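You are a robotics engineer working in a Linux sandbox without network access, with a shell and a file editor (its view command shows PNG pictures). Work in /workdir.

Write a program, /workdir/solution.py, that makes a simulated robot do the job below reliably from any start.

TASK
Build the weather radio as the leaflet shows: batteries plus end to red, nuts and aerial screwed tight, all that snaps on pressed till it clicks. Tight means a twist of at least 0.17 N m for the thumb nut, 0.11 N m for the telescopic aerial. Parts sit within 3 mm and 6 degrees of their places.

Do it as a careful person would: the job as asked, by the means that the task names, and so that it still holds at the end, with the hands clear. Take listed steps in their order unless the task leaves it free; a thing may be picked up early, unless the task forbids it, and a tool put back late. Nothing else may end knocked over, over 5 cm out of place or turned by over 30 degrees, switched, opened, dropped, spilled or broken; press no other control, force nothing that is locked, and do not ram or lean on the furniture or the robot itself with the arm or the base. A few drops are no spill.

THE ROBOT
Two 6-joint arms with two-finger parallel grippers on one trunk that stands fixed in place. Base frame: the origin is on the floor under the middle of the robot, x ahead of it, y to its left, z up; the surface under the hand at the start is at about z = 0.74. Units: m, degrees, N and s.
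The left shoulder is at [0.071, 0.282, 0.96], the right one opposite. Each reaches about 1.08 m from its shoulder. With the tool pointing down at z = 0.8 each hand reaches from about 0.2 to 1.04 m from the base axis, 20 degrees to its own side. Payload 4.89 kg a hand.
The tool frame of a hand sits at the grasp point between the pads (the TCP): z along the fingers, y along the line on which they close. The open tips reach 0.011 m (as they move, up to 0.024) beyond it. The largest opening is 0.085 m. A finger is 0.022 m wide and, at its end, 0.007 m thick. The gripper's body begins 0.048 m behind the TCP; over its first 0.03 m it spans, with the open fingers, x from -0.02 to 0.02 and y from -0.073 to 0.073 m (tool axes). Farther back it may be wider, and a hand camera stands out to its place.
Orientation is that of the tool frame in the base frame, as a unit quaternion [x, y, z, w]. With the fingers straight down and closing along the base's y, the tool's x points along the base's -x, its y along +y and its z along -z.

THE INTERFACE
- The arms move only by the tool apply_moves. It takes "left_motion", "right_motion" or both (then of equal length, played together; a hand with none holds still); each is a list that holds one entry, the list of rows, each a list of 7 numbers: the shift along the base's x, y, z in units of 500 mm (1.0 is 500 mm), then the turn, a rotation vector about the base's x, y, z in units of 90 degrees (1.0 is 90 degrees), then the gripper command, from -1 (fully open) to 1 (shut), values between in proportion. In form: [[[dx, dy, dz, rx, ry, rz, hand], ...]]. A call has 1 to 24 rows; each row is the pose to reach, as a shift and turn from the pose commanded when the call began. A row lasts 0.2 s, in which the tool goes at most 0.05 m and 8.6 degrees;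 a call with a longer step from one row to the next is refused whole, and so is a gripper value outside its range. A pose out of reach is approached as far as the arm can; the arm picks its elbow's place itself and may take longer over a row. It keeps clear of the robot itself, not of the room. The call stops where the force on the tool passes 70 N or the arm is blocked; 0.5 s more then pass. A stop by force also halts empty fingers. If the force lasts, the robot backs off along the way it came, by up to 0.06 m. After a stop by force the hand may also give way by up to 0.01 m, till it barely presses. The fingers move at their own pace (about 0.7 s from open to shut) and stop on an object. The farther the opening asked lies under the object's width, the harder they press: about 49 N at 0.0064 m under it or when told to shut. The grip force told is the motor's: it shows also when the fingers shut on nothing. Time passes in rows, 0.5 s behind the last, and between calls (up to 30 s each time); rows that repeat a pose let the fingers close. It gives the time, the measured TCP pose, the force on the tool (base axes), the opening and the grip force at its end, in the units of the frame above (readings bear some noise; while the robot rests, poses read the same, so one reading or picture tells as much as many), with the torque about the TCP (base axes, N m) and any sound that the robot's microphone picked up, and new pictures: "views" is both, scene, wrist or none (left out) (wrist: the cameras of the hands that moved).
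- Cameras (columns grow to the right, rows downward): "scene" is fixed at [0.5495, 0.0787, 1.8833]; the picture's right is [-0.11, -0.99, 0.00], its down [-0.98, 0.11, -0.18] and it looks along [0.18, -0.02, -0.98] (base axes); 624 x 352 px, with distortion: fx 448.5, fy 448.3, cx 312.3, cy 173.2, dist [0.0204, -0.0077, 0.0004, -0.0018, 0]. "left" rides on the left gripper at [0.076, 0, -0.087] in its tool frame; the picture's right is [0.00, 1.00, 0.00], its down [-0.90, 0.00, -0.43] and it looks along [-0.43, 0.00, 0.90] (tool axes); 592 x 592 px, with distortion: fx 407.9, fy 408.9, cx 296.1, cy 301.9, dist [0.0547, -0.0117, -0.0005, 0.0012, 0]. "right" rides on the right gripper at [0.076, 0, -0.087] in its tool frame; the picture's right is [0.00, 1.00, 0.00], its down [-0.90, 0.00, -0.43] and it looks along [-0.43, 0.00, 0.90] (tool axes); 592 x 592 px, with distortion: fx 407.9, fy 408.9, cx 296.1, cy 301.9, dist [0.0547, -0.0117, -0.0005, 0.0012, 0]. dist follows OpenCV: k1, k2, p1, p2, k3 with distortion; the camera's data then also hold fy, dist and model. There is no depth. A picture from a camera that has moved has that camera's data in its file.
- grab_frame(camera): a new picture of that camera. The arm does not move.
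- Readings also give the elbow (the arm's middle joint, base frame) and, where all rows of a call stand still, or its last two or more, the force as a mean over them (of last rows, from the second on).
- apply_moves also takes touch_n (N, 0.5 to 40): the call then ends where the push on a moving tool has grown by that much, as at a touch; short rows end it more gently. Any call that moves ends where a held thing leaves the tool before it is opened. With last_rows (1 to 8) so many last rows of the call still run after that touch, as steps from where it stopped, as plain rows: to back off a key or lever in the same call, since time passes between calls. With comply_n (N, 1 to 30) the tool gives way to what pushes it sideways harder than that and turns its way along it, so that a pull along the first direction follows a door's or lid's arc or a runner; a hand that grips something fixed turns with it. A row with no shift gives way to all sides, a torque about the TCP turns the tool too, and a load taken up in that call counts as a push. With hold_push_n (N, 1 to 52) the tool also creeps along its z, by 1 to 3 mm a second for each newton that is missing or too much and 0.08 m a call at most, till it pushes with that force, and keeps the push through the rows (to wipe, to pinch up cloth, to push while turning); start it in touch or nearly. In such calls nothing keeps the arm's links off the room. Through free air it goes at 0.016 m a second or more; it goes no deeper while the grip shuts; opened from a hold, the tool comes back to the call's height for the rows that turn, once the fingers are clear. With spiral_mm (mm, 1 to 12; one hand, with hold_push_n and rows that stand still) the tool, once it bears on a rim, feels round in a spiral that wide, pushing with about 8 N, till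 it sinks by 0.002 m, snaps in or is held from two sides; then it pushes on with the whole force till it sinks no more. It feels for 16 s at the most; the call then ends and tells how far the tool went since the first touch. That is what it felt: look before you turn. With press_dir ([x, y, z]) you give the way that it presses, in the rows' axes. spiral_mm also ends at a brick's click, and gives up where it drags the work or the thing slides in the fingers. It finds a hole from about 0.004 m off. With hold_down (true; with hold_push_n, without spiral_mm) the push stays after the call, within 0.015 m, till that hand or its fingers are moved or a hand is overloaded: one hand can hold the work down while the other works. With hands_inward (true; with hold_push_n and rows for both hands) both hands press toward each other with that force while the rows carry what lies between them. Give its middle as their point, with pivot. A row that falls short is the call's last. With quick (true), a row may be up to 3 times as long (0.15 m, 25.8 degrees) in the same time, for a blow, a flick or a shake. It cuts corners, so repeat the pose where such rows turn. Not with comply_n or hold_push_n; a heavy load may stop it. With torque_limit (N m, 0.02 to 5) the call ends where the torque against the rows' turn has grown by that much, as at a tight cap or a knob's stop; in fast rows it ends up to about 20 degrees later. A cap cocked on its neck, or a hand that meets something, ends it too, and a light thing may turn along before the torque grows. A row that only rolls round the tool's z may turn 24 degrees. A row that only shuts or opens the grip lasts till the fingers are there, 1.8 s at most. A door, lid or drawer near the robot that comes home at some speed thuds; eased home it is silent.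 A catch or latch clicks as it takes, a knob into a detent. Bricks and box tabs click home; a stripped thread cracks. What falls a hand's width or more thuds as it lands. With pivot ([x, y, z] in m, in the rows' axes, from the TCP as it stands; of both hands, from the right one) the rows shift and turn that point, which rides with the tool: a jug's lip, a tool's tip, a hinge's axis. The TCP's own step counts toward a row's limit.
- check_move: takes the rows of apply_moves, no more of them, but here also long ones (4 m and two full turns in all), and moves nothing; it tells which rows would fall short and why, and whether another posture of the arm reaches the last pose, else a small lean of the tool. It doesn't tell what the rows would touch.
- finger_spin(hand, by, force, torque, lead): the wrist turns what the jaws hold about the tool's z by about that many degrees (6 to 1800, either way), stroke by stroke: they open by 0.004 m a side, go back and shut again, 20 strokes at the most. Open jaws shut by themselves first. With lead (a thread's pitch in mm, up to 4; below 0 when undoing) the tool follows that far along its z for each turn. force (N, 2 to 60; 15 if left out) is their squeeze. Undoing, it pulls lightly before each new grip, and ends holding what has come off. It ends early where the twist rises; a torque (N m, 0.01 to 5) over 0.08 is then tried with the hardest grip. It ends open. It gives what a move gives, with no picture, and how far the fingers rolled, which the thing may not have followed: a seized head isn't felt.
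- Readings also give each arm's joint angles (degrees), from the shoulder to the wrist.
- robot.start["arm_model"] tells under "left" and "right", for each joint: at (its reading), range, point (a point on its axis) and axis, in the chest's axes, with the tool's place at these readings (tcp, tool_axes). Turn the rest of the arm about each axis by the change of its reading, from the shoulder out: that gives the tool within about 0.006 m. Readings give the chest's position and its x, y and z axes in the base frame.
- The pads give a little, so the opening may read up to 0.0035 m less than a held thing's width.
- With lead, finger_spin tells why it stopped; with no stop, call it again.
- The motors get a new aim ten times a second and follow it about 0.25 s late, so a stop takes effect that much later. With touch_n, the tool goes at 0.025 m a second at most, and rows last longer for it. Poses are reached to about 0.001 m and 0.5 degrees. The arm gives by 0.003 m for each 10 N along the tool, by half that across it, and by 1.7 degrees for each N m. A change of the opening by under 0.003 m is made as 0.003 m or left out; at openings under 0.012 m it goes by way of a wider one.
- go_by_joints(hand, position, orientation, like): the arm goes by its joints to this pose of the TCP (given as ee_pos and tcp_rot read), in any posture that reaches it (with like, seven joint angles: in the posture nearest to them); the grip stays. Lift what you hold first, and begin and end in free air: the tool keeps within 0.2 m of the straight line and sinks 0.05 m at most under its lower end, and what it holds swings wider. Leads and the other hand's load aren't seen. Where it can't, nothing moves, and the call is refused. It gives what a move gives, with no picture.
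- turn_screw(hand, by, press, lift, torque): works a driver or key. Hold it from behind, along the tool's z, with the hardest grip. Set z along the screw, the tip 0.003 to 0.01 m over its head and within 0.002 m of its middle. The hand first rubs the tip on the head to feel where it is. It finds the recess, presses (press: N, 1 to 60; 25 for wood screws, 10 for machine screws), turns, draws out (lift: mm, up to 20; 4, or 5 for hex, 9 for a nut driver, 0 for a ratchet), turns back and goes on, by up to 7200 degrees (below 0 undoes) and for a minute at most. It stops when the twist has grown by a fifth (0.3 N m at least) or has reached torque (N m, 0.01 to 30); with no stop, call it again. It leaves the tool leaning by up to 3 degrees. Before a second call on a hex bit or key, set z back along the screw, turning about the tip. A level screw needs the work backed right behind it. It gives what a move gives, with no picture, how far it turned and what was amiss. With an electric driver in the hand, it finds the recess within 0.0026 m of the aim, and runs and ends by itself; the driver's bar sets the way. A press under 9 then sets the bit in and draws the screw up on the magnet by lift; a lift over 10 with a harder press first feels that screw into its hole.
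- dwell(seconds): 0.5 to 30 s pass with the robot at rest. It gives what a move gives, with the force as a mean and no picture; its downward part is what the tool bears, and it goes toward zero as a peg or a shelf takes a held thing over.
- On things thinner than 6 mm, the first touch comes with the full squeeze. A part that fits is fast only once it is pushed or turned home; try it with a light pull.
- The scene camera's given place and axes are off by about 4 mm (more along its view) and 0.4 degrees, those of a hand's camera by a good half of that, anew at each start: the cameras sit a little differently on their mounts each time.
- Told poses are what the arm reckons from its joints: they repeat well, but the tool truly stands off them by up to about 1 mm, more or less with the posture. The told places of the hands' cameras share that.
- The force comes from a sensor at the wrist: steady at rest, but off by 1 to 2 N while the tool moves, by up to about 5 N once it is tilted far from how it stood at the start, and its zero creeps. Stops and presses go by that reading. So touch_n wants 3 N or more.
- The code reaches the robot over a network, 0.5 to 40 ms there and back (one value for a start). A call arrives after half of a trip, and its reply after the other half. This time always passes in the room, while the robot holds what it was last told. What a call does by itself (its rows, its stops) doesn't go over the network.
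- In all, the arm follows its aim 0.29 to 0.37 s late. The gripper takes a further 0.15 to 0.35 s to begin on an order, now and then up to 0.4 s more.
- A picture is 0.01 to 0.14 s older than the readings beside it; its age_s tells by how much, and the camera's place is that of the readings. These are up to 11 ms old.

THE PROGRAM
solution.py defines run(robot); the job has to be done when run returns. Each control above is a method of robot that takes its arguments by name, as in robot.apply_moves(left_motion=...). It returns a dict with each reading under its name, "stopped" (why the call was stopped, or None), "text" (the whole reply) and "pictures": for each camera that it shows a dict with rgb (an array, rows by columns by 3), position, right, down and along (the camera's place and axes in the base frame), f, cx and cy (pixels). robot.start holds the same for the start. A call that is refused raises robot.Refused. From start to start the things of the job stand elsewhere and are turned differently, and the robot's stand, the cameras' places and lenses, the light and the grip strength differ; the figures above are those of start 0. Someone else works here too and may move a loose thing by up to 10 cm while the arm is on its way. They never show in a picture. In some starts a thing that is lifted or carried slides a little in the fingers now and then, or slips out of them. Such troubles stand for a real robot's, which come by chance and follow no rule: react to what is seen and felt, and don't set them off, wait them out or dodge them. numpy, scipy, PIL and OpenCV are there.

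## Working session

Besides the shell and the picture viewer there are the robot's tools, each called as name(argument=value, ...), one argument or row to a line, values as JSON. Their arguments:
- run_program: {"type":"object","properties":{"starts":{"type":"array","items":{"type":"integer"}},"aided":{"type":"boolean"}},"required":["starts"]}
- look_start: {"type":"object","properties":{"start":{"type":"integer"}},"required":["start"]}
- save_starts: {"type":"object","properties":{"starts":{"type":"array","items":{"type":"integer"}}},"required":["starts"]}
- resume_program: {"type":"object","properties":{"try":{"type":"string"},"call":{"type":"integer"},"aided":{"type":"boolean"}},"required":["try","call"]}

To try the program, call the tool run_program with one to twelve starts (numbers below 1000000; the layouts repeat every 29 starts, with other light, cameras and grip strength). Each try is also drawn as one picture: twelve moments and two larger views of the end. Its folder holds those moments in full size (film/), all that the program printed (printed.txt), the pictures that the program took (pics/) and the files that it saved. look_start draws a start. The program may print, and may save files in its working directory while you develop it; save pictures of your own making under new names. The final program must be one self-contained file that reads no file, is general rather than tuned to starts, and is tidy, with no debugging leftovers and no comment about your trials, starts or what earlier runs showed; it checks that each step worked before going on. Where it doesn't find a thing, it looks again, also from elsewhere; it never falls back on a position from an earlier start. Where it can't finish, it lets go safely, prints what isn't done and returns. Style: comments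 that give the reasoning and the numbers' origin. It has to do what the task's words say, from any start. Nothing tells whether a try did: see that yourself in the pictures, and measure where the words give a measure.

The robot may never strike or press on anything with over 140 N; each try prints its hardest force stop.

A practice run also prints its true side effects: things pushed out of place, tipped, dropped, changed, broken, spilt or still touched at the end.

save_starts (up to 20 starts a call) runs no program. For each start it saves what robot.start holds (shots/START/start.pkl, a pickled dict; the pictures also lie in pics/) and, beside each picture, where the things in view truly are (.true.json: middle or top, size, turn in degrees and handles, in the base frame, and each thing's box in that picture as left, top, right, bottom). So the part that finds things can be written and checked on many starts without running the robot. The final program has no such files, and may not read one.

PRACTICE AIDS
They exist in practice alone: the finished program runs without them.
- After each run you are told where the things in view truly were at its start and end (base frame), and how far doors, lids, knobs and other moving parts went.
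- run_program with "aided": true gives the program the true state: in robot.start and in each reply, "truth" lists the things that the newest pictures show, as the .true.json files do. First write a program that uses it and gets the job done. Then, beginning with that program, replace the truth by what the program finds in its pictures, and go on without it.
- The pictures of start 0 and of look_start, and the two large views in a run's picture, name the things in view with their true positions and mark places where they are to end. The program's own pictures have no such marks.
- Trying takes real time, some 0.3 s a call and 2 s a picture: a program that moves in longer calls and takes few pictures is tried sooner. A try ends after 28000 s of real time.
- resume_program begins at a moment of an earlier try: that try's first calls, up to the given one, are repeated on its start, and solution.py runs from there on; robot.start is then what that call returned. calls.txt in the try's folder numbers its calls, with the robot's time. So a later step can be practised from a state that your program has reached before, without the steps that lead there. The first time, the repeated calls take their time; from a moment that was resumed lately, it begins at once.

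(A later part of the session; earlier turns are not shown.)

```bash
cd /workdir; ls dev | head -100; cat dev/mk.py; cat dev/tail.py; cat src/h_bench.py
```

```text
C.py
G0.pkl
L.sh
M0.pkl
M1.pkl
N.sh
R.py
S.sh
a1.py
a2.py
a3.py
a4.py
a5.py
a6.py
a7.py
a8.py
a9.py
b1.py
b2.py
b3.py
b4.py
b5.py
b6.py
b7.py
b8.py
ba.py
ba2.py
base.py
ch.pkl
crop.py
data.py
e.py
e1.py
e10.py
e2.py
e3.py
e4.py
e5.py
e6.py
e7.py
e8.py
e9.py
ed.py
edit1.py
edit2.py
edit3.py
final_v1.py
geo.py
lib.py
m.png
m1.png
mk.py
mont.py
mos.py
ortho.py
p1.py
p2.py
p3.py
p4.py
p5.py
p6.py
q1.py
q2.py
q3.py
q4.py
q5.py
q6.py
q7.py
q8.py
q9.py
rows.pkl
s1.py
s2.py
s3.py
s4.py
s5.py
s6.py
s7.py
s8.py
shapes0.py
side.py
sol_keep.py
src_bak1
src_bak2
src_bak3
src_bak4
src_bak5
src_bak6
src_bak7
src_bak8
stats.py
t1.py
t2.py
t3.py
t4.py
t5.py
t6.py
t7.py
t8.py
tail.py
import sys,glob,pickle,base64,zlib
s=''.join(open(f).read() for f in sorted(glob.glob('/workdir/src/[a-z]_*.py')))
args=sys.argv[1:]
if args[:1]!=['final']:
    for i,a in enumerate(args):
        if a.startswith('RESUME='):     # RESUME=run:start:n:step
            import R
            run,st,n,step=a[7:].split(':'); S=[x for x in R.snaps(R.rd(st,run)) if x['n']<=int(n)]
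            d=dict(S[-1],clutter=[x['clutter'] for x in S if 'clutter' in x][-1],step=int(step),truth=None); print('snap',d['n'])
            args[i]='RESUME='+repr(base64.b64encode(zlib.compress(pickle.dumps(d))))
    s+=open('/workdir/dev/tail.py').read()+'\n'.join(args)+'\n'
compile(s,'solution.py','exec'); open('/workdir/solution.py','w').write(s); print(len(s.splitlines()),'lines')


# ============================ development logging (not part of the final file) ============================
import pickle as _pk, time as _tm, traceback as _tb
_S = dict(n=0, t=0.0, truth=None, f=None)
_TRUE = {'chassis': 'radio chassis', 'panel': 'radio panel', 'lid': 'battery lid', 'battery': 'radio battery', 'aerial': 'telescopic aerial',
         'crank': 'winding crank', 'bulb': 'alert lamp', 'cap': 'lamp dome', 'stand': 'parts rest', 'tray': 'battery rest'}
import builtins as _bi
def angle(a, b): return np.degrees(np.arccos(np.clip(unit(a) @ unit(b), -1, 1)))
def _p(*a):
    with open('dev.txt', 'a') as f: _bi.print(f"[{_S['n']}]", *a, file=f)
def print(*a):
    _p(*a)
    if str(a[0]).startswith('Trouble') and not isinstance(__import__('sys').exc_info()[1], Mishap): _p('Error', _tb.format_exc())
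    if 'was found' in str(a[0]): _S['nf'] = _S.get('nf', 0) + 1
    if not str(a[0]).startswith('Trouble'): _bi.print(*a)
def _r(v, k=1): return str(np.round(np.asarray(v, float), k).tolist()).replace(',', '')
def _rel(A, B, about=np.zeros(3), axes=np.eye(3)):
    return f"{_r((carry(B, about) - carry(A, about)) @ axes * 1000)}{_r(turn_between(A, B) @ axes)}"
def _true(t):
    c = [x for x in _S['truth'] or () if x['name'] == _TRUE.get(t.kind.name, t.kind.name)]
    if not c: return ''
    x = min(c, key=lambda x: np.linalg.norm(np.array(x['centre']) - t.middle))
    return f" TRUE-me {_r((np.array(x['centre']) - t.middle) * 1000, 0)} yaw {x['yaw']} tilt {x['tilt']} z {x['foot_top_z']}"
class _Rec:
    def __init__(s, robot):
        s.r, s.start, s.Refused = robot, robot.start, robot.Refused
        s.dump('start', {}, robot.start)
    def dump(s, name, kw, r):
        if _S['f'] is None: return
        d = dict(r); d['pictures'] = {c: {k: v for k, v in p.items() if k != 'rgb'} for c, p in (r.get('pictures') or {}).items()}
        _pk.dump((name, kw, d), _S['f']); _S['f'].flush()
    def __getattr__(s, name):
        def call(**kw):
            r = getattr(s.r, name)(**kw); _S['n'] += 1; _S['t'] = r.get('time_s', _S['t'])
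            if r.get('pictures') and r.get('truth') is not None: _S['truth'] = r['truth']
            s.dump(name, kw, r)
            side = kw.get('hand') or ('left' if 'left_motion' in kw else 'right')
            odd = [l[:230].replace('the left tool went since the first touch', 'went').replace('the right tool went since the first touch', 'went').replace('the twist at the wrist', 'twist') for l in r['text'].split('\n') if l and 'joints allow' not in l and not l.startswith(('time_s', 'left_', 'right_', 'chest', 'strokes', 'picture', 'stops so far'))]
            odd = ['touch' if 'as much as was asked' in l else l for l in odd]
            opts = {k[:6]: round(v, 2) for k, v in kw.items() if not k.endswith('motion') and k not in ('views', 'press_dir', 'hand', 'force', 'lead')}
            if odd or 'hold_push_n' in kw or 'torque_limit' in kw:
                _p('   ', side[0], name[:6], opts, 'at', _r(np.array(r[side + '_ee_pos']) * 1000), 'F', _r(r[side + '_force']), 'tz', r[side + '_wrist_torque'][2], 'w', r[side + '_grip_width'], '|', '; '.join(odd))
            return r
        return call
def _wrap(cls, name, before=None, after=None):
    f = getattr(cls, name)
    def g(s, *a, **k):
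        m = before(s, *a, **k) if before else None
        r = f(s, *a, **k)
        if after: after(s, m, r, *a, **k)
        return r
    setattr(cls, name, g)
def _h(h): return f"{h.arm.side[0]} lean {angle(h.tool[:3, 2], -Z):.0f} w {h.grip.width * 1000:.0f} open {h.opening * 1000:.0f} cost {h.cost:.1f} at {_r(h.tool[:3, 3], 3)}"
_find, _fit = find, fit
def find(views, bench, kind, *a):
    r = _find(views, bench, kind, *a); _p('  find', kind.name, f'{r[0]:.2f}', '' if r[1] is None else _r(r[1].middle, 3) + _r(r[1].T[2, :3], 2) + _true(r[1])); return r
_wrap(Looker, 'refit', lambda s, t, *a: t.T, lambda s, T0, r, t, v, *a: _p('  refit', t.kind.name, len(v), f'share {r:.2f}', _rel(T0, t.T, t.shape.middle), _true(t) if t.kind.name != 'chassis' else ''))
_wrap(Looker, 'sight_load', None, lambda s, m, r, arm, v, H, *a: _p('  sight', f'share {r[1]:.2f}', _rel(H, r[0], arm.load.shape.middle), _true(arm.load)))
_wrap(Looker, 'follow_load', None, lambda s, m, r, arm, v: arm.in_hand is not arm.first_sight[0] and _p('  SLID', _rel(arm.first_sight[0], arm.in_hand, arm.load.shape.middle), _true(arm.load)))
class _Quit(BaseException): pass
def _search(s, k, *a):
    _p('SEARCH', k.name)
    if _S.get('nf', 0) >= 2: raise _Quit('gave up searching')
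_wrap(Looker, 'search', _search)
_wrap(Builder, 'take', lambda s, t, h: _p(' take', t.kind.name, _h(h)), lambda s, m, r, t, h: _p(f'  gripped {h.arm.opening * 1000:.1f} F', _r(h.arm.force)))
_wrap(Builder, 'put_down', lambda s, h: _p(' put_down', _h(h)))
_wrap(Builder, 'insert', lambda s, t, st, h: _p(' insert', t.kind.name, _h(h)))
_wrap(Builder, 'lower', None, lambda s, m, r, arm, tool, st, fr: _p('  lowered', s.clicked or r < st.slack + 0.002 * (st.push > 0), _rel(tool, arm.T, axes=s.chassis.T[:3, :3]), 'F', _r(arm.force), s.sounds))
_wrap(Builder, 'approach', lambda s, t, h: _p(' approach', t.kind.name, _h(h)))
_wrap(Builder, 'touch_top', None, lambda s, m, r, t, *a: _p(f'  top high {r[2] * 1000:.1f} z {r[0].T[2, 3] * 1000:.1f}'))
_wrap(Arm, 'ease', None, lambda s, m, r, rest: _p(f'  eased z {s.T[2, 3] * 1000:.1f} F', _r(s.force - rest)))
def _insp(s, T0, r, t, st, arm):
    T, sh = _fit([_S['view']], t.shape, t.T, ASKEW / 2, neighbours(s.bench.bodies(t), t.shape, t.T))
    _p('  inspect', t.kind.name, f'share {sh:.2f}', _rel(t.T, T, t.shape.middle, s.chassis.T[:3, :3]), _true(t))
_wrap(Builder, 'inspect', lambda s, t, st, arm: t.T, _insp)
_wrap(Builder, 'free', lambda s, t: _p('FREE', t.kind.name))
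_wrap(Looker, 'examine', None, lambda s, m, r, t, v: _p('  examined', t.kind.name, f'{r:.2f}', _r(t.middle, 3), 'up', _r(t.T[2, :3], 2), _true(t)))
def _snap(s, m, view, arm):
    _S['view'] = view; b = s.bench
    d = dict(n=_S['n'], side=arm.side, pic={k: v for k, v in arm.pictures[arm.side].items() if k != 'rgb'}, truth=_S['truth'], low=b.low, high=b.high, solids=s.chassis and s.chassis.shape.solids,
             things=[(t.kind.name, t.T, t.seat, t.lost, t.fallen) for t in b.things],
             arms=[dict({k: getattr(a, k) for k in ('T', 'opening', 'asked', 'mount_error', 'top_colour', 'in_hand', 'first_sight')}, hold=a.hold and a.hold._replace(arm=None, grip=tuple(a.hold.grip))[:], load=b.things.index(a.load) if a.load in b.things else None) for a in s.arms])
    if _S.get('cl') is not b.clutter: _S['cl'] = b.clutter; d['clutter'] = (np.packbits(b.clutter == 0), b.foreign, b.on_top)
    with open('snaps.pkl', 'ab') as f: _pk.dump(d, f)
_wrap(Looker, 'look', None, _snap)
_wrap(Looker, 'relocate_radio', lambda s: _p('RELOCATE'))
def _step(s, st):
    _S['b'] = s; _p('STEP', STEPS.index(st), st.kind.name, f"cpu {_tm.process_time():.0f} t {_S['t']:.0f}")
_wrap(Builder, 'work', _step)
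_wrap(Builder, 'recover', lambda s: _p('RECOVER'))
import random as _rd
_rng = _rd.Random(1)
def _drop(s, arm, why):
    t = arm.load; arm.load = None; t.lost = t.fallen = True; _p('  SABOTAGE', why, t.kind.name)
    return t
def _sab_pick(s, m, r, t, hold):
    arm = hold.arm
    if getattr(t, 'mode', None) is None:
        t.mode = _rng.choice(globals().get('MODES', ['tilt', 'tilt', 'move', 'hover', 'flip'])) if _rng.random() < globals().get('SAB', 0) and t.kind.name in globals().get('ONLY', KINDS) else ''
        if t.mode == 'flip' and not t.kind.hollow: t.mode = 'tilt'
    mode = t.mode
    if mode in ('tilt', 'move'):
        t.mode = ''
        if mode == 'tilt' and t.shape.radius < 0.07:
            for a in _rng.sample([50, 40, -35, -25], 4):
                G = raised(arm.T, 0.012) @ spin(Y, a)
                if arm.reaches(G) and angle(G[:3, 2], -Z) < 55 and s.bench.room(arm.spheres(G, 0.06), t).min() > 0.005: arm.move(G); break
            _drop(s, arm, mode); arm.set_fingers(arm.opening + 0.012); arm.follow([arm.T] * 3)
        else:
            d = unit((s.chassis.middle - t.middle) * (1, 1, 0)) * 0.012 + 0.008 * Z
            _drop(s, arm, mode); arm.asked = arm.opening + 0.012; arm.follow([pose(d * k) @ arm.T for k in range(1, 5)])
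        raise Mishap(f'the {t.kind.name} was dropped on purpose')
_wrap(Builder, 'pick', None, _sab_pick)
def _sab_lower(s, arm, tool, st, fr):
    t = arm.load
    if getattr(t, 'mode', '') == 'hover':
        t.mode = ''; G = pose((_rng.uniform(-.03, .03), _rng.uniform(-.03, .03), 0.005)) @ arm.T
        if s.bench.room(arm.spheres(G, arm.opening + .012), t).min() > 0.004: arm.move(G)
        _drop(s, arm, 'hover'); arm.set_fingers(arm.opening + 0.012); arm.follow([arm.T] * 3)
        raise Mishap(f'the {t.kind.name} was dropped on purpose')
_wrap(Builder, 'lower', _sab_lower)
def _sab_insert(s, t, st, hold):
    if getattr(t, 'mode', '') == 'flip':
        t.mode = ''; _p('  SABOTAGE flip', t.kind.name); s.put_aside(hold.arm)
        for _ in range(4):
            sp = s.bench.spots(t, t.middle); legs = plan(s.bench, s.arms, t, [T for T in sp if T[2, 2] < -0.9], sp)
            if t.T[2, 2] < -0.9 or not legs: break
            s.carry_over(t, legs)
        t.lost = t.fallen = True
        raise Mishap(f'the {t.kind.name} was flipped on purpose')
_wrap(Builder, 'insert', _sab_insert)
_run = run
def _skipping(robot):
    b = Builder(robot); bad = []
    if b.attempt(b.take_stock):
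        for st in STEPS:
            if not b.attempt(b.work, st):
                bad.append(st.kind.name); b.attempt(b.recover); b.sounds.clear()
                b.bench.things = [t for t in b.bench.things if not t.lost]
                if STEPS.index(st) < 9: break
    b.attempt(b.leave); print('Not done:', bad)
def _restore(B):
    import base64, zlib
    s = _pk.loads(zlib.decompress(base64.b64decode(RESUME))); b = B.bench; c = s['clutter']
    b.low, b.high, b.foreign, b.on_top, b.carved = s['low'], s['high'], c[1], c[2], True; b.safe = b.on_top
    b.clutter = ndimage.distance_transform_edt(np.unpackbits(c[0])[:b.clutter.size].reshape(b.clutter.shape) == 0) * b.grid.cell
    for name, T, seat, lost, fallen in s['things']:
        t = Thing(KINDS[name], T); t.seat, t.lost, t.fallen = seat, lost, fallen; b.things.append(t)
        if seat is not None and name != 'chassis': t.seat = min((st.seat for st in STEPS), key=lambda x: np.abs(x - seat).sum())
    if len(s['solids']) != len(CHASSIS.solids):
        B.chassis.shape = Shape(*s['solids'], spacing=2); B.chassis.kind = Kind('chassis', B.chassis.shape, HANDLE_GRIPS)
    for a, x in zip(B.arms, s['arms']):
        a.mount_error, a.top_colour, a.asked = x['mount_error'], x['top_colour'], a.opening
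        if x['load'] is not None: b.things[x['load']].lost = b.things[x['load']].fallen = True
    work = B.work; B.work = lambda st: STEPS.index(st) >= s['step'] and work(st)
    B.recover()
def run(robot):
    if 'RESUME' in globals(): Builder.take_stock = _restore
    _S['f'] = open('log.pkl', 'wb')
    if 'STOP_AT' in globals(): del STEPS[STOP_AT:]
    _rng.seed(str(robot.start['left_ee_pos']) + str([p['f'] for p in (robot.start.get('pictures') or {}).values()]))
    try: (_skipping if 'SAB' in globals() else _run)(_Rec(robot))
    except (Exception, _Quit): _p(_tb.format_exc()); print(_tb.format_exc()[-200:])
    _p('END', f'cpu {_tm.process_time():.0f}')


# ---------------------------------------------------------------------------------------------
# The work top: what is where, and how much room there is
# ---------------------------------------------------------------------------------------------

AMPLE = 0.03                                  # room beyond this isn't worked out
SURE = 0.25                                   # the merit of a find whose colours and edges each match by half


class Bench:
    def __init__(self):
        self.things = []
        self.jinxed = []                      # holds that have led to trouble
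        self.grid = Grid((0.4, -0.8), (1.35, 0.7), 0.007)
        self.low = self.high = self.on_top = self.safe = None
        self.carved = False
        self.foreign = np.zeros(self.grid.size[::-1], bool)
        self.heights = self.grid.cell * np.arange(56)
        # Till the top has been seen, all of it counts as high as the tallest thing of the kit, the aerial on its stand.
        self.clutter = np.maximum(self.heights - 0.145, 0)[:, None, None] + self.foreign

    def measure(self, views):
        self.low, self.high = top_bounds(views)
        points = self.grid.points(TABLE)[..., :2]
        self.on_top = ((points > self.low + 0.012) & (points < (9, self.high[1] - 0.012))).all(2)

    def fence(self):
        """In case an edge was misjudged, nothing is put down farther to the front or left than the kit lay."""
        points = self.grid.points(TABLE)
        x, y, _ = points[self.footprint(self.bodies())].T
        self.safe = self.on_top & (points[..., 0] > x.min() - 0.016) & (points[..., 1] < y.max() + 0.016)

    def one(self, name):
        return next((thing for thing in self.things if thing.kind.name == name), None)

    def bodies(self, *but):
        return [(thing.shape, thing.T) for thing in self.things if thing not in but]

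    def radio(self):
        """The chassis and all that is in it."""
        return [thing for thing in self.things if thing.seat is not None]

    def movable(self):
        return [thing for thing in self.things if thing.kind.grips and thing.seat is None]

    def place_radio(self, T):
        """The radio stands level on the top, whatever tilt a fit or the give of an arm makes out."""
        T = pose((*T[:2, 3], TABLE)) @ spin(Z, np.degrees(np.arctan2(T[1, 0], T[0, 0])))
        for thing in self.radio():
            thing.T = raised(T @ thing.seat, thing.proud)

    def allowed(self, *but):
        """Tells for points whether a thing can lie there on the top: not in a foreign patch, nor under a large part."""
        large = [(t.shape, t.T) for t in self.things if t.kind.name in ('chassis', 'panel', 'lid') and t not in but]
        free = ~self.foreign & ~self.footprint(large)
        return lambda points: free[self.grid.index(points)]

    def carve(self, views):
        """Marks all else that stands on the top: whatever rises from cells that show neither the bare top nor
        a known thing, as high as no view passes over it, tapering by a cell in twelve. Patches wider than any part,
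        such as the leaflet with its drawings of the parts, are foreign and never searched."""
        known = [view.bare | (cv2.dilate(np.uint8(view.painted(self.bodies()) != TINT['top']),
                                         np.ones((25, 25), np.uint8))[::2, ::2] > 0) for view in views]
        layers = [self.on_top]
        for layer, z in enumerate(self.heights):
            solid = ndimage.binary_erosion(layers[-1]) if layer % 12 == 11 else layers[-1].copy()
            solid &= sum(view.flattened(k, self.grid, TABLE + z) for view, k in zip(views, known)) < 0.5
            solid &= z < 0.28                                                 # the leaflet's board is the highest thing
            layers.append(ndimage.binary_opening(solid, np.ones((3, 3))))     # rims of shadows are thinner
        self.carved = True
        self.foreign = ndimage.binary_dilation(ndimage.binary_opening(layers[1], np.ones((11, 11))), np.ones((7, 7)))
        # The leaflet stands behind the kit and leans back by 30 degrees, but no view passes over it.
        leaflet = self.foreign & layers[1] & (np.abs(self.grid.points(0)[..., 1]) < 0.45)
        before = leaflet & (self.grid.cell * (leaflet.cumsum(1) - 1) <= 0.5 * self.heights[:, None, None])
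        self.clutter = ndimage.distance_transform_edt(~np.array(layers[1:]) | before) * self.grid.cell

    def strays(self):
        """The places of small patches of clutter amid the kit, which may be parts that weren't recognised."""
        labels, count = ndimage.label((self.clutter[0] == 0) & ~self.foreign)
        places = [self.grid.points(TABLE)[labels == 1 + i].mean(0) for i in range(count)]
        return [at for at in places if at[0] < 1.1 and abs(at[1]) < 0.5]

    def add(self, thing):
        """Takes in a thing that may have counted as clutter so far."""
        self.things.append(thing)
        if self.carved:
            own = ndimage.binary_dilation(self.footprint([(thing.shape, thing.T)]), iterations=3) & ~self.foreign
            if (self.clutter[0][own] == 0).any():
                self.clutter = ndimage.distance_transform_edt((self.clutter > 0) | own) * self.grid.cell

    def taken(self, point):
        return any(shape.distance(carry(inverse(T), point[None]))[0] < 0 for shape, T in self.bodies())

    def levels(self, points, *but):
        """How high it is under points, as seen from far above."""
        eye = points.mean(0) + 30 * Z
        return np.maximum(eye[2] - cast(self.bodies(*but), eye, unit(points - eye))[0], TABLE)

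    def support(self, shape, T):
        """How high a thing would rest: a small one on what is under its middle, a wide one on the highest near that."""
        spread = 1 - 0.06 / shape.radius
        near = shape.middle + spread * (shape.wire - shape.middle) if spread > 0 else shape.middle[None]
        return self.levels(carry(T, near)).max()

    def uneven(self, thing):
        return np.ptp(self.levels(carry(thing.T, thing.shape.wire), thing)) > 0.002

    def room(self, spheres, *but):
        """How far each sphere (x, y, z, radius) is from everything on the top."""
        centres, radius = spheres[..., :3].reshape(-1, 3), spheres[..., 3].ravel()
        layer = np.clip(np.round((centres[:, 2] - TABLE) / self.grid.cell).astype(int), 0, len(self.clutter) - 1)
        room = np.minimum(self.clutter[(layer, *self.grid.index(centres))] - radius, AMPLE)
        for shape, T in self.bodies(*but):
            apart = np.linalg.norm(centres - carry(T, shape.middle), axis=1)
            near = np.flatnonzero(apart - radius < shape.radius + AMPLE)
            if len(near):
                room[near] = np.minimum(room[near], shape.distance(carry(inverse(T), centres[near])) - radius[near])
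        return room.reshape(spheres.shape[:-1])

    def footprint(self, bodies):
        cells = np.zeros(self.foreign.shape, np.uint8)
        for shape, T in bodies:
            rows, columns = self.grid.index(carry(T, shape.corners).reshape(-1, 3))
            cv2.fillConvexPoly(cells, cv2.convexHull(np.int32(np.c_[columns, rows])), 1)
        return cells > 0

    def floor_room(self, bodies):
        """For each cell, how far it is from the bodies, the clutter and the top's edges."""
        return np.minimum(ndimage.distance_transform_edt(self.safe & ~self.footprint(bodies)) * self.grid.cell,
                          self.clutter[0])

    def spots(self, thing, towards, keep_free=()):
        """Free poses in which a thing can be put down, in every rest and heading, on the way to a point."""
        room = np.float32(self.floor_room(self.bodies(thing) + list(keep_free)))
        points, found = self.grid.points(TABLE), []
        detour = sum(np.linalg.norm(points - end, axis=2) for end in (thing.middle, towards))
        detour += 3 * np.maximum(points[..., 0] - 0.78, 0)                   # leaning grips need reach to spare
        n = int(thing.shape.radius / self.grid.cell) + 1
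        row, column = np.array(room.shape) // 2
        for rest in thing.kind.rests:
            for heading in thing.kind.headings(rest, 30):
                turned = spin(Z, heading) @ rest
                cells = self.footprint([(thing.shape, pose(points[row, column]) @ turned)])
                around = cv2.erode(room, np.uint8(cells[row - n:row + n + 1, column - n:column + n + 1]))
                merit = np.where(around > 0.016, np.minimum(around, 0.05) - 0.06 * detour, -9.0)
                for _ in range(4):
                    best = np.unravel_index(merit.argmax(), merit.shape)
                    if merit[best] > -9:
                        found.append(pose(points[best]) @ turned)
                    merit[np.linalg.norm(points - points[best], axis=2) < 0.12] = -9
        return found
```

```bash
cd /workdir; cat src/e_arm.py src/j_eyes.py
```

```text
# ---------------------------------------------------------------------------------------------
# The arms
# ---------------------------------------------------------------------------------------------

# Link lengths and offsets, read off robot.start["arm_model"].
UPPER_ARM, FOREARM, WRIST_ASIDE, WRIST_AHEAD, WRIST_TO_TCP = 0.425, 0.392, 0.134, 0.1, 0.242
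FULL_OPENING = 0.085
FINGERS_DOWN = spin(Y, 180)
HOVER, LOOK = 0.045, 0.08                     # a part waits so high over its seat; a hand looks from so far back


def tool_turn(heading=0.0, lean=0.0, roll=0.0):
    """Fingers down, swung by lean towards the heading, and rolled about their own axis (degrees)."""
    return spin(Z, heading) @ spin(Y, -lean) @ FINGERS_DOWN @ spin(Z, roll)


def tip_reach(opening):
    """How far the tips lie beyond the TCP: they swing on 57 mm links, from 11 mm open to 24 mm shut."""
    return np.sqrt(0.0572 ** 2 - (opening / 2 - 0.0049) ** 2) - 0.0325


@functools.lru_cache(maxsize=256)
def hand_spheres(opening):
    """The hand as rows (x, y, z, radius) in the tool frame, from its pictures by the other hand."""
    y, tip = opening / 2 / MM, tip_reach(opening) / MM
    finger = [(x, y + 3.5, tip - up, 3.5) for x in (-7.5, -2.5, 2.5, 7.5) for up in np.arange(3.5, 38, 5)]
    finger += [(x, y + 7, tip - up, 6) for x in (-2.5, 2.5) for up in (11, 17, 23, 29, 35)]
    finger += [(x, y + out, tip - up, 10) for x in (-6, 6) for out, up in ((9, 47), (24, 52))]
    finger += [(x, (y + 24) * (1 - s) + (52 + y / 3) * s, (tip - 52) * (1 - s) - (70 + y / 3) * s, 13)
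               for x in (-8, 8) for s in (0.33, 0.66, 1)]
    body = [(0, side, -70, 22) for side in (-22, 0, 22)] + [(0, 0, -up, 43) for up in (125, 165, 205)]
    body += [(80, 0, -103, 26), (52, 0, -118, 12), (-42, 0, -97, 22), (-42, 0, -114, 22)]    # camera, plug
    return np.array(finger + [(x, -y, z, r) for x, y, z, r in finger] + body) * MM


def finger_shape(opening):
    """What of its own hand a camera sees, in the tool frame."""
    y, tip = opening / 2 / MM, tip_reach(opening) / MM
    return Shape(box(0, 0, -100, -49, 32, 80, 'black'), *[solid for s in (-1, 1) for solid in (
        box(0, s * (y + 3.5), tip - 38, tip, 22, 7, 'black'),
        box(0, s * (y + 7), tip - 40, tip - 5, 15, 12, 'black'),
        box(0, s * (y + 16), tip - 58, tip - 37, 30, 34, 'black'),
        box(0, s * (y / 2 + 34), -90, tip - 50, 40, 56, 'black'))], spacing=200)


class Mishap(Exception):
    """A step didn't go as planned; look again and try anew."""


class Arm:
    def __init__(self, robot, side, sounds):
        self.robot, self.side, self.sounds, self.out = robot, side, sounds, 1 if side == 'left' else -1
        self.base = np.add(robot.start['chest position'], robot.start['arm_model'][side]['point'][0])
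        self.mount_error = np.eye(4)
        self.top_colour = None
        self.asked = FULL_OPENING
        self.load = self.hold = self.in_hand = None       # what it holds, how it took that, its pose in the tool frame
        self.first_sight = None                           # how the load looked before it could slide
        self.home = pose((0.45, 0.45 * self.out, 1.05)) @ FINGERS_DOWN         # in front of the top, out of the way
        self.read(robot.start)

    def call(self, control, **arguments):
        try:
            reply = getattr(self.robot, control)(**arguments)
        except self.robot.Refused as refusal:
            raise Mishap(f'the robot refused a move ({refusal})') from None
        self.read(reply)
        return reply

    def read(self, reply):
        side = self.side
        self.T = pose(reply[side + '_ee_pos'], Rotation.from_quat(reply[side + '_tcp_rot']).as_matrix())
        self.force, self.opening = np.array(reply[side + '_force']), reply[side + '_grip_width']
        self.stopped, self.pictures = reply['stopped'] or '', reply.get('pictures')
        self.sounds += [word for line in reply['text'].splitlines() if line.startswith('heard')
                        for word in re.findall('snap|pop', line)]
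        if load := self.load:
            load.T = self.T @ self.in_hand
            if 'left the tool' in self.stopped or self.opening < self.hold.grip.width / 2:
                self.load, load.lost, load.fallen = None, True, True
                raise Mishap(f'the {load.kind.name} slipped out of the fingers')

    def solve(self, T):
        """Joint angles (rad) for tool poses with the elbow up, and the reach to spare (< 0: can't)."""
        x, y, z = T[..., :3, 0], T[..., :3, 1], T[..., :3, 2]
        wrist = T[..., :3, 3] - WRIST_TO_TCP * z - self.base
        heading = np.arctan2(wrist[..., 1], wrist[..., 0]) + self.out * np.arcsin(
            np.minimum(WRIST_ASIDE / np.hypot(wrist[..., 0], wrist[..., 1]), 1))
        ahead = np.stack([np.cos(heading), np.sin(heading), 0 * heading], -1)
        hinge = np.cross(Z, ahead)
        link = unit(np.cross(z, hinge))
        u, v = ((wrist - WRIST_AHEAD * link) * ahead).sum(-1), (wrist - WRIST_AHEAD * link)[..., 2]
        elbow = np.arccos(np.clip((u * u + v * v - UPPER_ARM ** 2 - FOREARM ** 2) / (2 * UPPER_ARM * FOREARM), -1, 1))
        shoulder = np.arctan2(u, v) - np.arctan2(FOREARM * np.sin(elbow), UPPER_ARM + FOREARM * np.cos(elbow))
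        pitch = np.arctan2(link[..., 2], (link * ahead).sum(-1))
        aside = np.arcsin(np.clip((z * hinge).sum(-1), -1, 1))
        roll = np.arctan2(-(y * link).sum(-1), -(x * link).sum(-1))
        # The roll joint ends at 175 degrees, and the wrist is singular when the tool points along the hinges.
        allowed = (np.abs(roll) < np.radians(170)) & (np.abs(aside) < np.radians(65)) & (np.abs(pitch) < 1.6)
        spare = np.where(allowed, UPPER_ARM + FOREARM - np.hypot(u, v), -1.0)
        return np.stack([heading, shoulder, elbow, pitch, aside, roll], -1), spare

    def reaches(self, T, spare=0.003):
        return self.solve(T)[1] > spare

    def posture(self, joints):
        """The tool's pose at these joint angles, and the forearm and wrist as spheres."""
        heading, shoulder, elbow, pitch, aside, roll = joints
        ahead = np.array([np.cos(heading), np.sin(heading), 0])
        hinge = np.array([-ahead[1], ahead[0], 0])
        along = np.sin(shoulder + elbow) * ahead + np.cos(shoulder + elbow) * Z
        end = self.base + UPPER_ARM * (np.sin(shoulder) * ahead + np.cos(shoulder) * Z) + FOREARM * along
        bend = end - self.out * WRIST_ASIDE * hinge
        link, down = np.cos(pitch) * ahead + np.sin(pitch) * Z, np.sin(pitch) * ahead - np.cos(pitch) * Z
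        z = np.sin(aside) * hinge + np.cos(aside) * down
        across = np.cos(aside) * hinge - np.sin(aside) * down
        x, y = -np.cos(roll) * link - np.sin(roll) * across, np.cos(roll) * across - np.sin(roll) * link
        wrist = bend + WRIST_AHEAD * link
        centres = [end - s * along for s in (0, 0.08, 0.16, 0.24)] + [(end + bend) / 2, bend, bend - 0.03 * link, wrist]
        return pose(wrist + WRIST_TO_TCP * z, np.c_[x, y, z]), np.c_[centres, np.full(len(centres), 0.062)]

    def spheres(self, T, opening):
        hand = hand_spheres(opening)
        return np.r_[np.c_[carry(T, hand[:, :3]), hand[:, 3]], self.posture(self.solve(T)[0])[1]]

    def sweep(self, A, B):
        """Tool poses on the straight way in joint space from A to B, within the limits of a row."""
        a, b = self.solve(A)[0], self.solve(B)[0]
        rows = max(1, int(np.abs(b - a).max() / 0.3))
        while True:
            way = [self.posture(a + (b - a) * s)[0] for s in np.linspace(0, 1, rows + 1)]
            over = max(max(np.linalg.norm(Q[:3, 3] - P[:3, 3]) / 0.045, np.linalg.norm(turn_between(P, Q)) / 8)
                       for P, Q in zip(way, way[1:]))
            if over <= 1:
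                return way[1:-1] + [B]
            rows = int(rows * over) + 1

    @staticmethod
    def line(A, B, step=0.04):
        """Tool poses on the straight line from A to B."""
        shift, turn = B[:3, 3] - A[:3, 3], turn_between(A, B)
        rows = int(max(np.linalg.norm(shift) / step, np.linalg.norm(turn) / 8)) + 1
        return [twisted(A, np.r_[shift, np.radians(turn)] * k / rows, A[:3, 3]) for k in range(1, rows + 1)]

    def follow(self, way, **options):
        """Runs through the poses, 24 rows a call; True unless it was stopped."""
        grip = float(np.clip(1 - 2 * self.asked / FULL_OPENING, -1, 1))
        for first in range(0, len(way), 24):
            rows = [[*map(float, (T[:3, 3] - self.T[:3, 3]) / 0.5), *map(float, turn_between(self.T, T) / 90), grip]
                    for T in way[first:first + 24]]
            self.call('apply_moves', **{self.side + '_motion': [rows]}, **options)
            if self.stopped:
                return False
        return True

    def move(self, T, step=0.04, **options):
        return self.follow(self.line(self.T, T, step), **options)

    def set_fingers(self, opening):
        self.asked = min(opening, FULL_OPENING)
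        self.follow([self.T])

    def push(self, force, **options):
        """Bears straight down with a force for a good second."""
        self.follow([self.T] * 6, hold_push_n=force, press_dir=[0, 0, -1], **options)

    def ease(self, rest):
        """Takes back a push that has been added to the force at rest; the arm gives some 2200 N/m."""
        for _ in range(4):
            if self.force[2] - rest[2] < 2:
                break
            self.move(raised(self.T, (self.force[2] - rest[2]) / 2200))

    def let_go(self, opening):
        self.load = None
        self.set_fingers(opening)
        self.move(backed(self.T, LOOK), 0.016)

    def feel(self, T):
        """Goes slowly towards a pose till something is touched; True if it was."""
        return not self.move(T, 0.003, touch_n=4)

    def twirl(self, degrees, torque):
        """Screws what is between the fingers onto its stud, of 1 mm pitch. Returns how far the fingers rolled."""
        reply = self.call('finger_spin', hand=self.side, by=degrees, force=15, torque=torque, lead=1.0)
        self.asked = self.opening
        return abs(reply['fingers rolled'])


# ---------------------------------------------------------------------------------------------
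# Getting about and looking
# ---------------------------------------------------------------------------------------------

EYE = np.array([0.076, 0, -0.087])            # the hand camera's place in the tool frame
GAZE = spin(Y, -13.5)[:3, 2]                  # and the middle of what it sees beside the fingers
PRESENT = 0.35                                # close up, a thing in its place shows more of its edges than this
CERTAIN = 0.5                                 # and a look-alike less than this
SMALL = 0.05                                  # the radius up to which a thing shows whole in a close view
DRIFT = [0.003, 0.003, 1e-4, 1e-4, 1e-4, 0.02]            # leeway of the radio from one step to the next
GRIPPED = [0.0015, 0.001, 3e-4, 1e-3, 1e-3, 1e-3]         # and, along the tool's axes, of a load before the lift
SLIDES = [(7, 0, 0), (-7, 0, 0), (0, 7, 0), (0, 0, 15), (0, 0, -15)]      # where else to seek a load: mm, mm, degrees

# Points on the top for each arm to look at; together the views cover all that the arms can reach.
SURVEY = {'left': [(0.7, 0.36), (0.98, 0.36), (0.98, 0.1), (0.7, 0.1)],
          'right': [(0.7, -0.4), (0.9, -0.64), (0.98, -0.4), (0.98, -0.14), (0.7, -0.14)]}


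def gap(A, B, shape):
    """How far a shape's corners lie apart at two poses, at most."""
    return np.linalg.norm(carry(A, shape.corners) - carry(B, shape.corners), axis=2).max()


class Looker:
    """Keeps the bench up to date with what the hand cameras see."""

    def __init__(self, robot):
        self.bench, self.sounds = Bench(), []
        self.arms = [Arm(robot, side, self.sounds) for side in ('left', 'right')]
        self.searches = 0
        self.radio_in_doubt = False

    @property
    def chassis(self):
        return self.bench.one('chassis')

    def go(self, arm, goal):
        ways = route(self.bench, arm, goal)
        if ways is None:
            raise Mishap(f'the {arm.side} hand has no free way')
        if not all(arm.follow(way) for way in ways) or np.linalg.norm((arm.T - goal)[:3, 3]) > 0.01:
            raise Mishap(f'the {arm.side} hand was held up on its way')

    def park(self, arm):
        if np.linalg.norm((arm.T - arm.home)[:3, 3]) > 0.01:
            self.go(arm, arm.home)

    def travel(self, arm, goal):
        """Only one arm is over the top at a time, so they can't meet or hide things from each other."""
        self.park(self.arms[arm is self.arms[0]])
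        self.go(arm, goal)

    def look(self, arm):
        arm.follow([arm.T], views='wrist')                # the still row lets the arm come to rest
        return View(arm.pictures[arm.side], arm, self.bench)

    def viewpoint(self, arm, target, distance, lean, roll):
        """A free pose to see a point from, as near to the wish as the arm's reach allows; None if there is none."""
        heading = np.degrees(np.arctan2(*(target - arm.base)[1::-1]))
        for farther, steeper in itertools.product((0, 0.05, 0.1, 0.15), range(lean, 50, 5)):
            turn = tool_turn(heading, steeper, roll * arm.out)
            T = pose(target - carry(turn, EYE + (distance + farther) * GAZE)) @ turn
            if arm.reaches(T) and self.bench.room(arm.spheres(T, FULL_OPENING)).min() > 0.015:
                return T
        return None

    def look_at(self, arm, target, distance, lean=0, roll=0):
        """A list of the view of a point, empty if the arm can't get one."""
        arm.asked = FULL_OPENING
        T = self.viewpoint(arm, target, distance, lean, roll)
        if T is None or route(self.bench, arm, T) is None:
            return []
        self.travel(arm, T)
        return [self.look(arm)]

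    def look_around(self, at, distance=0.29, rolls=(-80, 80)):
        """Views of a place from several sides, which tell heights. The sides differ from search to search, as a gleam
        can spoil a view."""
        arm, swing = self.arms[int(at[1] < 0)], (0, 40, -40)[self.searches % 3]
        at = np.r_[at[:2], np.clip(at[2], TABLE + 0.01, TABLE + 0.05)]
        return [view for roll in rolls for view in self.look_at(arm, at, distance, 0, roll + swing)]

    def look_closely(self, thing):
        return self.look_around(thing.middle, 0.2, (110, 0, -110))

    def survey(self):
        """Rolled by 150 degrees, the camera stands out beyond the hand, and its arm casts no shadow on what it sees."""
        views = []
        for arm in self.arms:
            own = [view for at in SURVEY[arm.side] for view in self.look_at(arm, np.r_[at, TABLE], 0.38, 15, 150)]
            arm.top_colour = np.median([view.patches[0][1] for view in own], 0)
            views += own
        return views

    def discover(self, kind, views, low, high, rests, fallen=False, least=SURE):
        """Takes in the likeliest thing of a kind between two corners, if it is likely enough."""
        bench, heights = self.bench, (0, 0.023, 0.046) if fallen else (0,)    # the chassis' floor and the panel too
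        if kind.name == 'aerial' and bench.one('stand') and not fallen:
            heights = (0.008,)
        merit, thing = find(views, bench, kind, low, high, rests, TABLE + np.array(heights), fallen)
        if merit < (0.6 * SURE if kind.name == 'chassis' else least):         # its fine detail is blurred from afar
            return None
        thing.fallen, thing.faint = fallen, merit < 1.5 * SURE
        bench.things.append(thing)
        return thing

    def take_stock(self):
        """Finds the kit, and from three more views of the chassis each, how the cameras sit on the hands."""
        bench = self.bench
        bench.things.clear()
        views = self.survey()
        bench.measure(views)
        for kind in KINDS.values():
            low, high = bench.low - 0.01, bench.high + 0.01
            if kind.name == 'loudspeaker':                # the drawings on the leaflet could pass for small parts
                bench.carve(views)
            if kind.name == 'aerial' and bench.one('stand'):
                low, high = bench.one('stand').middle - 0.1, bench.one('stand').middle + 0.1
            for _ in range(kind.count):
                thing = self.discover(kind, views, low, high, kind.rests[:1])
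                if thing and thing.faint and kind.grips and not self.examine(thing, []) >= PRESENT:
                    bench.things.remove(thing)
            if kind.name == 'chassis':
                chassis = self.chassis or self.search(kind)
                closer = [view for arm in self.arms[::-1] for wish in ((0.27, 15, 90), (0.27, 0, 0), (0.22, 15, -90))
                          for view in self.look_at(arm, chassis.middle, *wish)]
                chassis.T, chassis.seat = calibrate(views + closer, self.arms, chassis.shape, chassis.T), np.eye(4)
        bench.carve(views + closer)
        bench.fence()

    def candidates(self, kind, last, fallen):
        """What may be a thing of a kind, with the share of its edges seen from close by: where it was last, then at
        whatever wasn't recognised, then everywhere. Near its last place, even faint likenesses are worth that look."""
        everywhere = [np.r_[x, y, TABLE] for y in np.arange(self.bench.high[1] - 0.1, -0.6, -0.2) for x in (0.7, 0.92)]
        if last is not None:
            everywhere.sort(key=lambda at: np.linalg.norm(at - last))
        for at in [last] * (last is not None) + self.bench.strays() + everywhere:
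            views = self.look_around(at)
            if fallen:                                    # it may have struck others
                self.recheck(views)
            for least in [SURE / 2] * 3 if at is last else [SURE]:
                thing = views and self.discover(kind, views, at - 0.16, at + 0.16, kind.rests, fallen, least)
                if not thing:
                    break
                yield thing, self.examine(thing, views)

    def search(self, kind, last=None, fallen=False):
        """Takes in the first candidate that is certain, or else the best one; far from the last place they count less.
        Meanwhile those examined stay on the bench, so that each is found only once."""
        self.searches += 1
        known, finds = list(self.bench.things), [(None, PRESENT)]
        try:
            for thing, share in self.candidates(kind, last, fallen):
                finds.append((thing, share - (0 if last is None else 0.2 * np.linalg.norm(thing.middle - last))))
                if finds[-1][1] > CERTAIN:
                    break
        finally:
            self.bench.things = known
        thing, _ = best_fit(finds)
        if not thing:
            raise Mishap(f'no {kind.name} was found')
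        thing.lost = False
        self.bench.add(thing)
        return thing

    def examine(self, thing, views):
        """Tells from close by which way up a thing lies that has just been found, and returns the share of its edges
        that show. Where two rests look alike, the usual one is the likelier."""
        bench, kind = self.bench, thing.kind
        if kind.name == 'chassis':
            return 1.0
        views = views + self.look_closely(thing)
        bench.things.remove(thing)
        starts = [(thing.T, 0.93)]
        starts += [(pose(thing.middle) @ spin(Z, heading) @ rest, 1 if rest is kind.rests[0] else 0.93)
                   for rest in kind.rests for heading in kind.headings(rest, 30)]
        fits = [(*settle(views, bench, kind, start), odds) for start, odds in starts]
        T, share = best_fit((T, odds * share) for T, share, odds in fits)
        thing.T, share = best_fit([(T, share)] + [settle(views, bench, kind, T @ twin) for twin in kind.twins])
        if bench.uneven(thing):
            T, tipped = fit_tipped(views, bench, thing)
            thing.T, share = best_fit([(thing.T, share), (T, 0.85 * tipped)])
        bench.things.append(thing)
        return share

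    def recheck(self, views):
        """Fits the loose parts that the views show, and notes those that are gone."""
        for thing in self.bench.movable():
            if all(view.shows(view.project(thing.middle)) for view in views):
                thing.lost = self.refit(thing, views) < PRESENT

    def seek_lost(self):
        """Lost things are sought at once, as they may lie in the way. A search can show that others are gone too."""
        for _ in range(5):
            for thing in [thing for thing in self.bench.things if thing.lost][:1]:
                self.bench.things.remove(thing)
                try:
                    self.search(thing.kind, thing.middle, thing.fallen)
                except Mishap:
                    self.bench.things.append(thing)
                    raise

    def loose(self, kind):
        return [thing for thing in self.bench.movable() if thing.kind is kind] or [self.search(kind)]

    def refit(self, thing, views, leeway=FLAT):
        """Fits a thing to views, and returns the share of its edges that they show. If that is small, the fit starts
        anew from all round."""
        others = neighbours(self.bench.bodies(thing), thing.shape, thing.T)
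        starts = [thing.T] + [thing.T @ twin for twin in thing.kind.twins if thing.seat is None]
        T, share = best_fit(fit(views, thing.shape, T, leeway, others) for T in starts)
        if share < 1.3 * PRESENT:
            starts = [spin(Z, heading) @ mm(6, 0, 0) @ spin(Z, -heading) @ thing.T for heading in range(0, 360, 60)]
            T, share = best_fit([(T, 1.1 * share)] + [fit(views, thing.shape, T, leeway, others) for T in starts])
        if share >= PRESENT:                              # a round part's turn about its axis doesn't show, and stays
            thing.T = T @ spin(Z, -turn_between(thing.T, T) @ T[:3, 2] * (len(thing.kind.symmetries) >= ROUND))
        return share

    def confirm(self, thing, views):
        """Makes sure from close views that a thing lies as planned, and that the last of them still shows it.
        They show too little of a large thing to tell its tilt."""
        before, others = thing.T, neighbours(self.bench.bodies(thing), thing.shape, thing.T)
        askew = thing.seat is None and thing.shape.radius < SMALL and self.bench.uneven(thing)
        share = self.refit(thing, views, ASKEW / 3 if askew else FLAT)
        gone = share < PRESENT or fit(views[-1:], thing.shape, thing.T, FLAT / 10, others, [3])[1] < 0.55 * share
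        if gone or gap(before, thing.T, thing.shape) > 0.008:
            thing.lost = thing.seat is None and (gone or share < 1.6 * PRESENT)       # part of it may fit by chance
            raise Mishap(f'the {thing.kind.name} is not where it was')

    def follow_radio(self, views):
        """Pushes shift the radio by a millimetre or two, so it is fitted anew in each view of it."""
        if self.refit(self.chassis, views, DRIFT) < 0.5 * PRESENT:
            self.radio_in_doubt = True
            raise Mishap('the radio is not where it was')
        self.bench.place_radio(self.chassis.T)

    def relocate_radio(self):
        """Makes sure of the radio's place with empty hands, and seeks it if it has been moved."""
        bench, chassis = self.bench, self.chassis
        if self.refit(chassis, self.look_around(chassis.middle), DRIFT) < PRESENT:
            radio = bench.radio()
            bench.things = [thing for thing in bench.things if thing not in radio]
            try:
                found = self.search(chassis.kind, chassis.middle)
                bench.things.remove(found)
                chassis.T = found.T
            finally:
                bench.things = radio + bench.things
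        bench.place_radio(chassis.T)
        self.radio_in_doubt = False

    def sight_load(self, arm, view, in_hand, leeway, reaches):
        """Fits the load in the tool frame."""
        others = [(finger_shape(arm.opening), arm.T)]
        others += neighbours(self.bench.bodies(arm.load), arm.load.shape, arm.load.T, 0.1)
        T, share = fit([view], arm.load.shape, arm.T @ in_hand, leeway, others, reaches, axes=arm.T[:3, :3])
        return inverse(arm.T) @ T, share

    def note_load(self, arm, view):
        """Notes how a load looks before it is lifted. The jaws have centred it, so if it seems to lie to one side,
        the camera's mount is off by that much, up to 1 mm; half of that is mended each time."""
        seen, share = self.sight_load(arm, view, arm.in_hand, GRIPPED, (6, 4, 3))
        aside = carry(seen - arm.in_hand, arm.load.shape.middle)[1]
        mend = -0.5 * np.clip(aside, -MM, MM) * (share > PRESENT)
        arm.mount_error = arm.mount_error @ pose(mend * X)                    # the picture's right is the tool's y
        arm.first_sight = arm.in_hand, pose(mend * Y) @ seen, share

    def follow_load(self, arm, view):
        """Compares the load's pose in the fingers with that seen before the lift; what the fit errs by drops out.
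        It can slide and swing between the pads, but not move across them, and the swing of a small part hardly shows.
        One view tells distance badly, so a slide counts only if it shows across the picture."""
        nominal, first, first_share = arm.first_sight
        search = [0.002, 0.001, 0.004, 0.02, min(0.15, 2.5 * arm.load.shape.radius), 0.02], (12, 8, 5, 3, 3)
        seen, share = self.sight_load(arm, view, first, *search)
        if share < 0.7 * first_share:
            slides = [mm(x, 0, z) @ spin(Y, swing) @ first for x, z, swing in SLIDES]
            seen, share = best_fit([(seen, 1.15 * share)] + [self.sight_load(arm, view, T, *search) for T in slides])
        edges = Outline(view, arm.load.shape, arm.T @ first).points
        shift = view.project(carry(arm.T @ seen, edges)) - view.project(carry(arm.T @ first, edges))
        slid = share > 0.25 and np.linalg.norm(shift, axis=1).sum() > 2.5 * len(edges)
        arm.in_hand = seen @ inverse(first) @ nominal if slid else nominal
        arm.load.T = arm.T @ arm.in_hand
```

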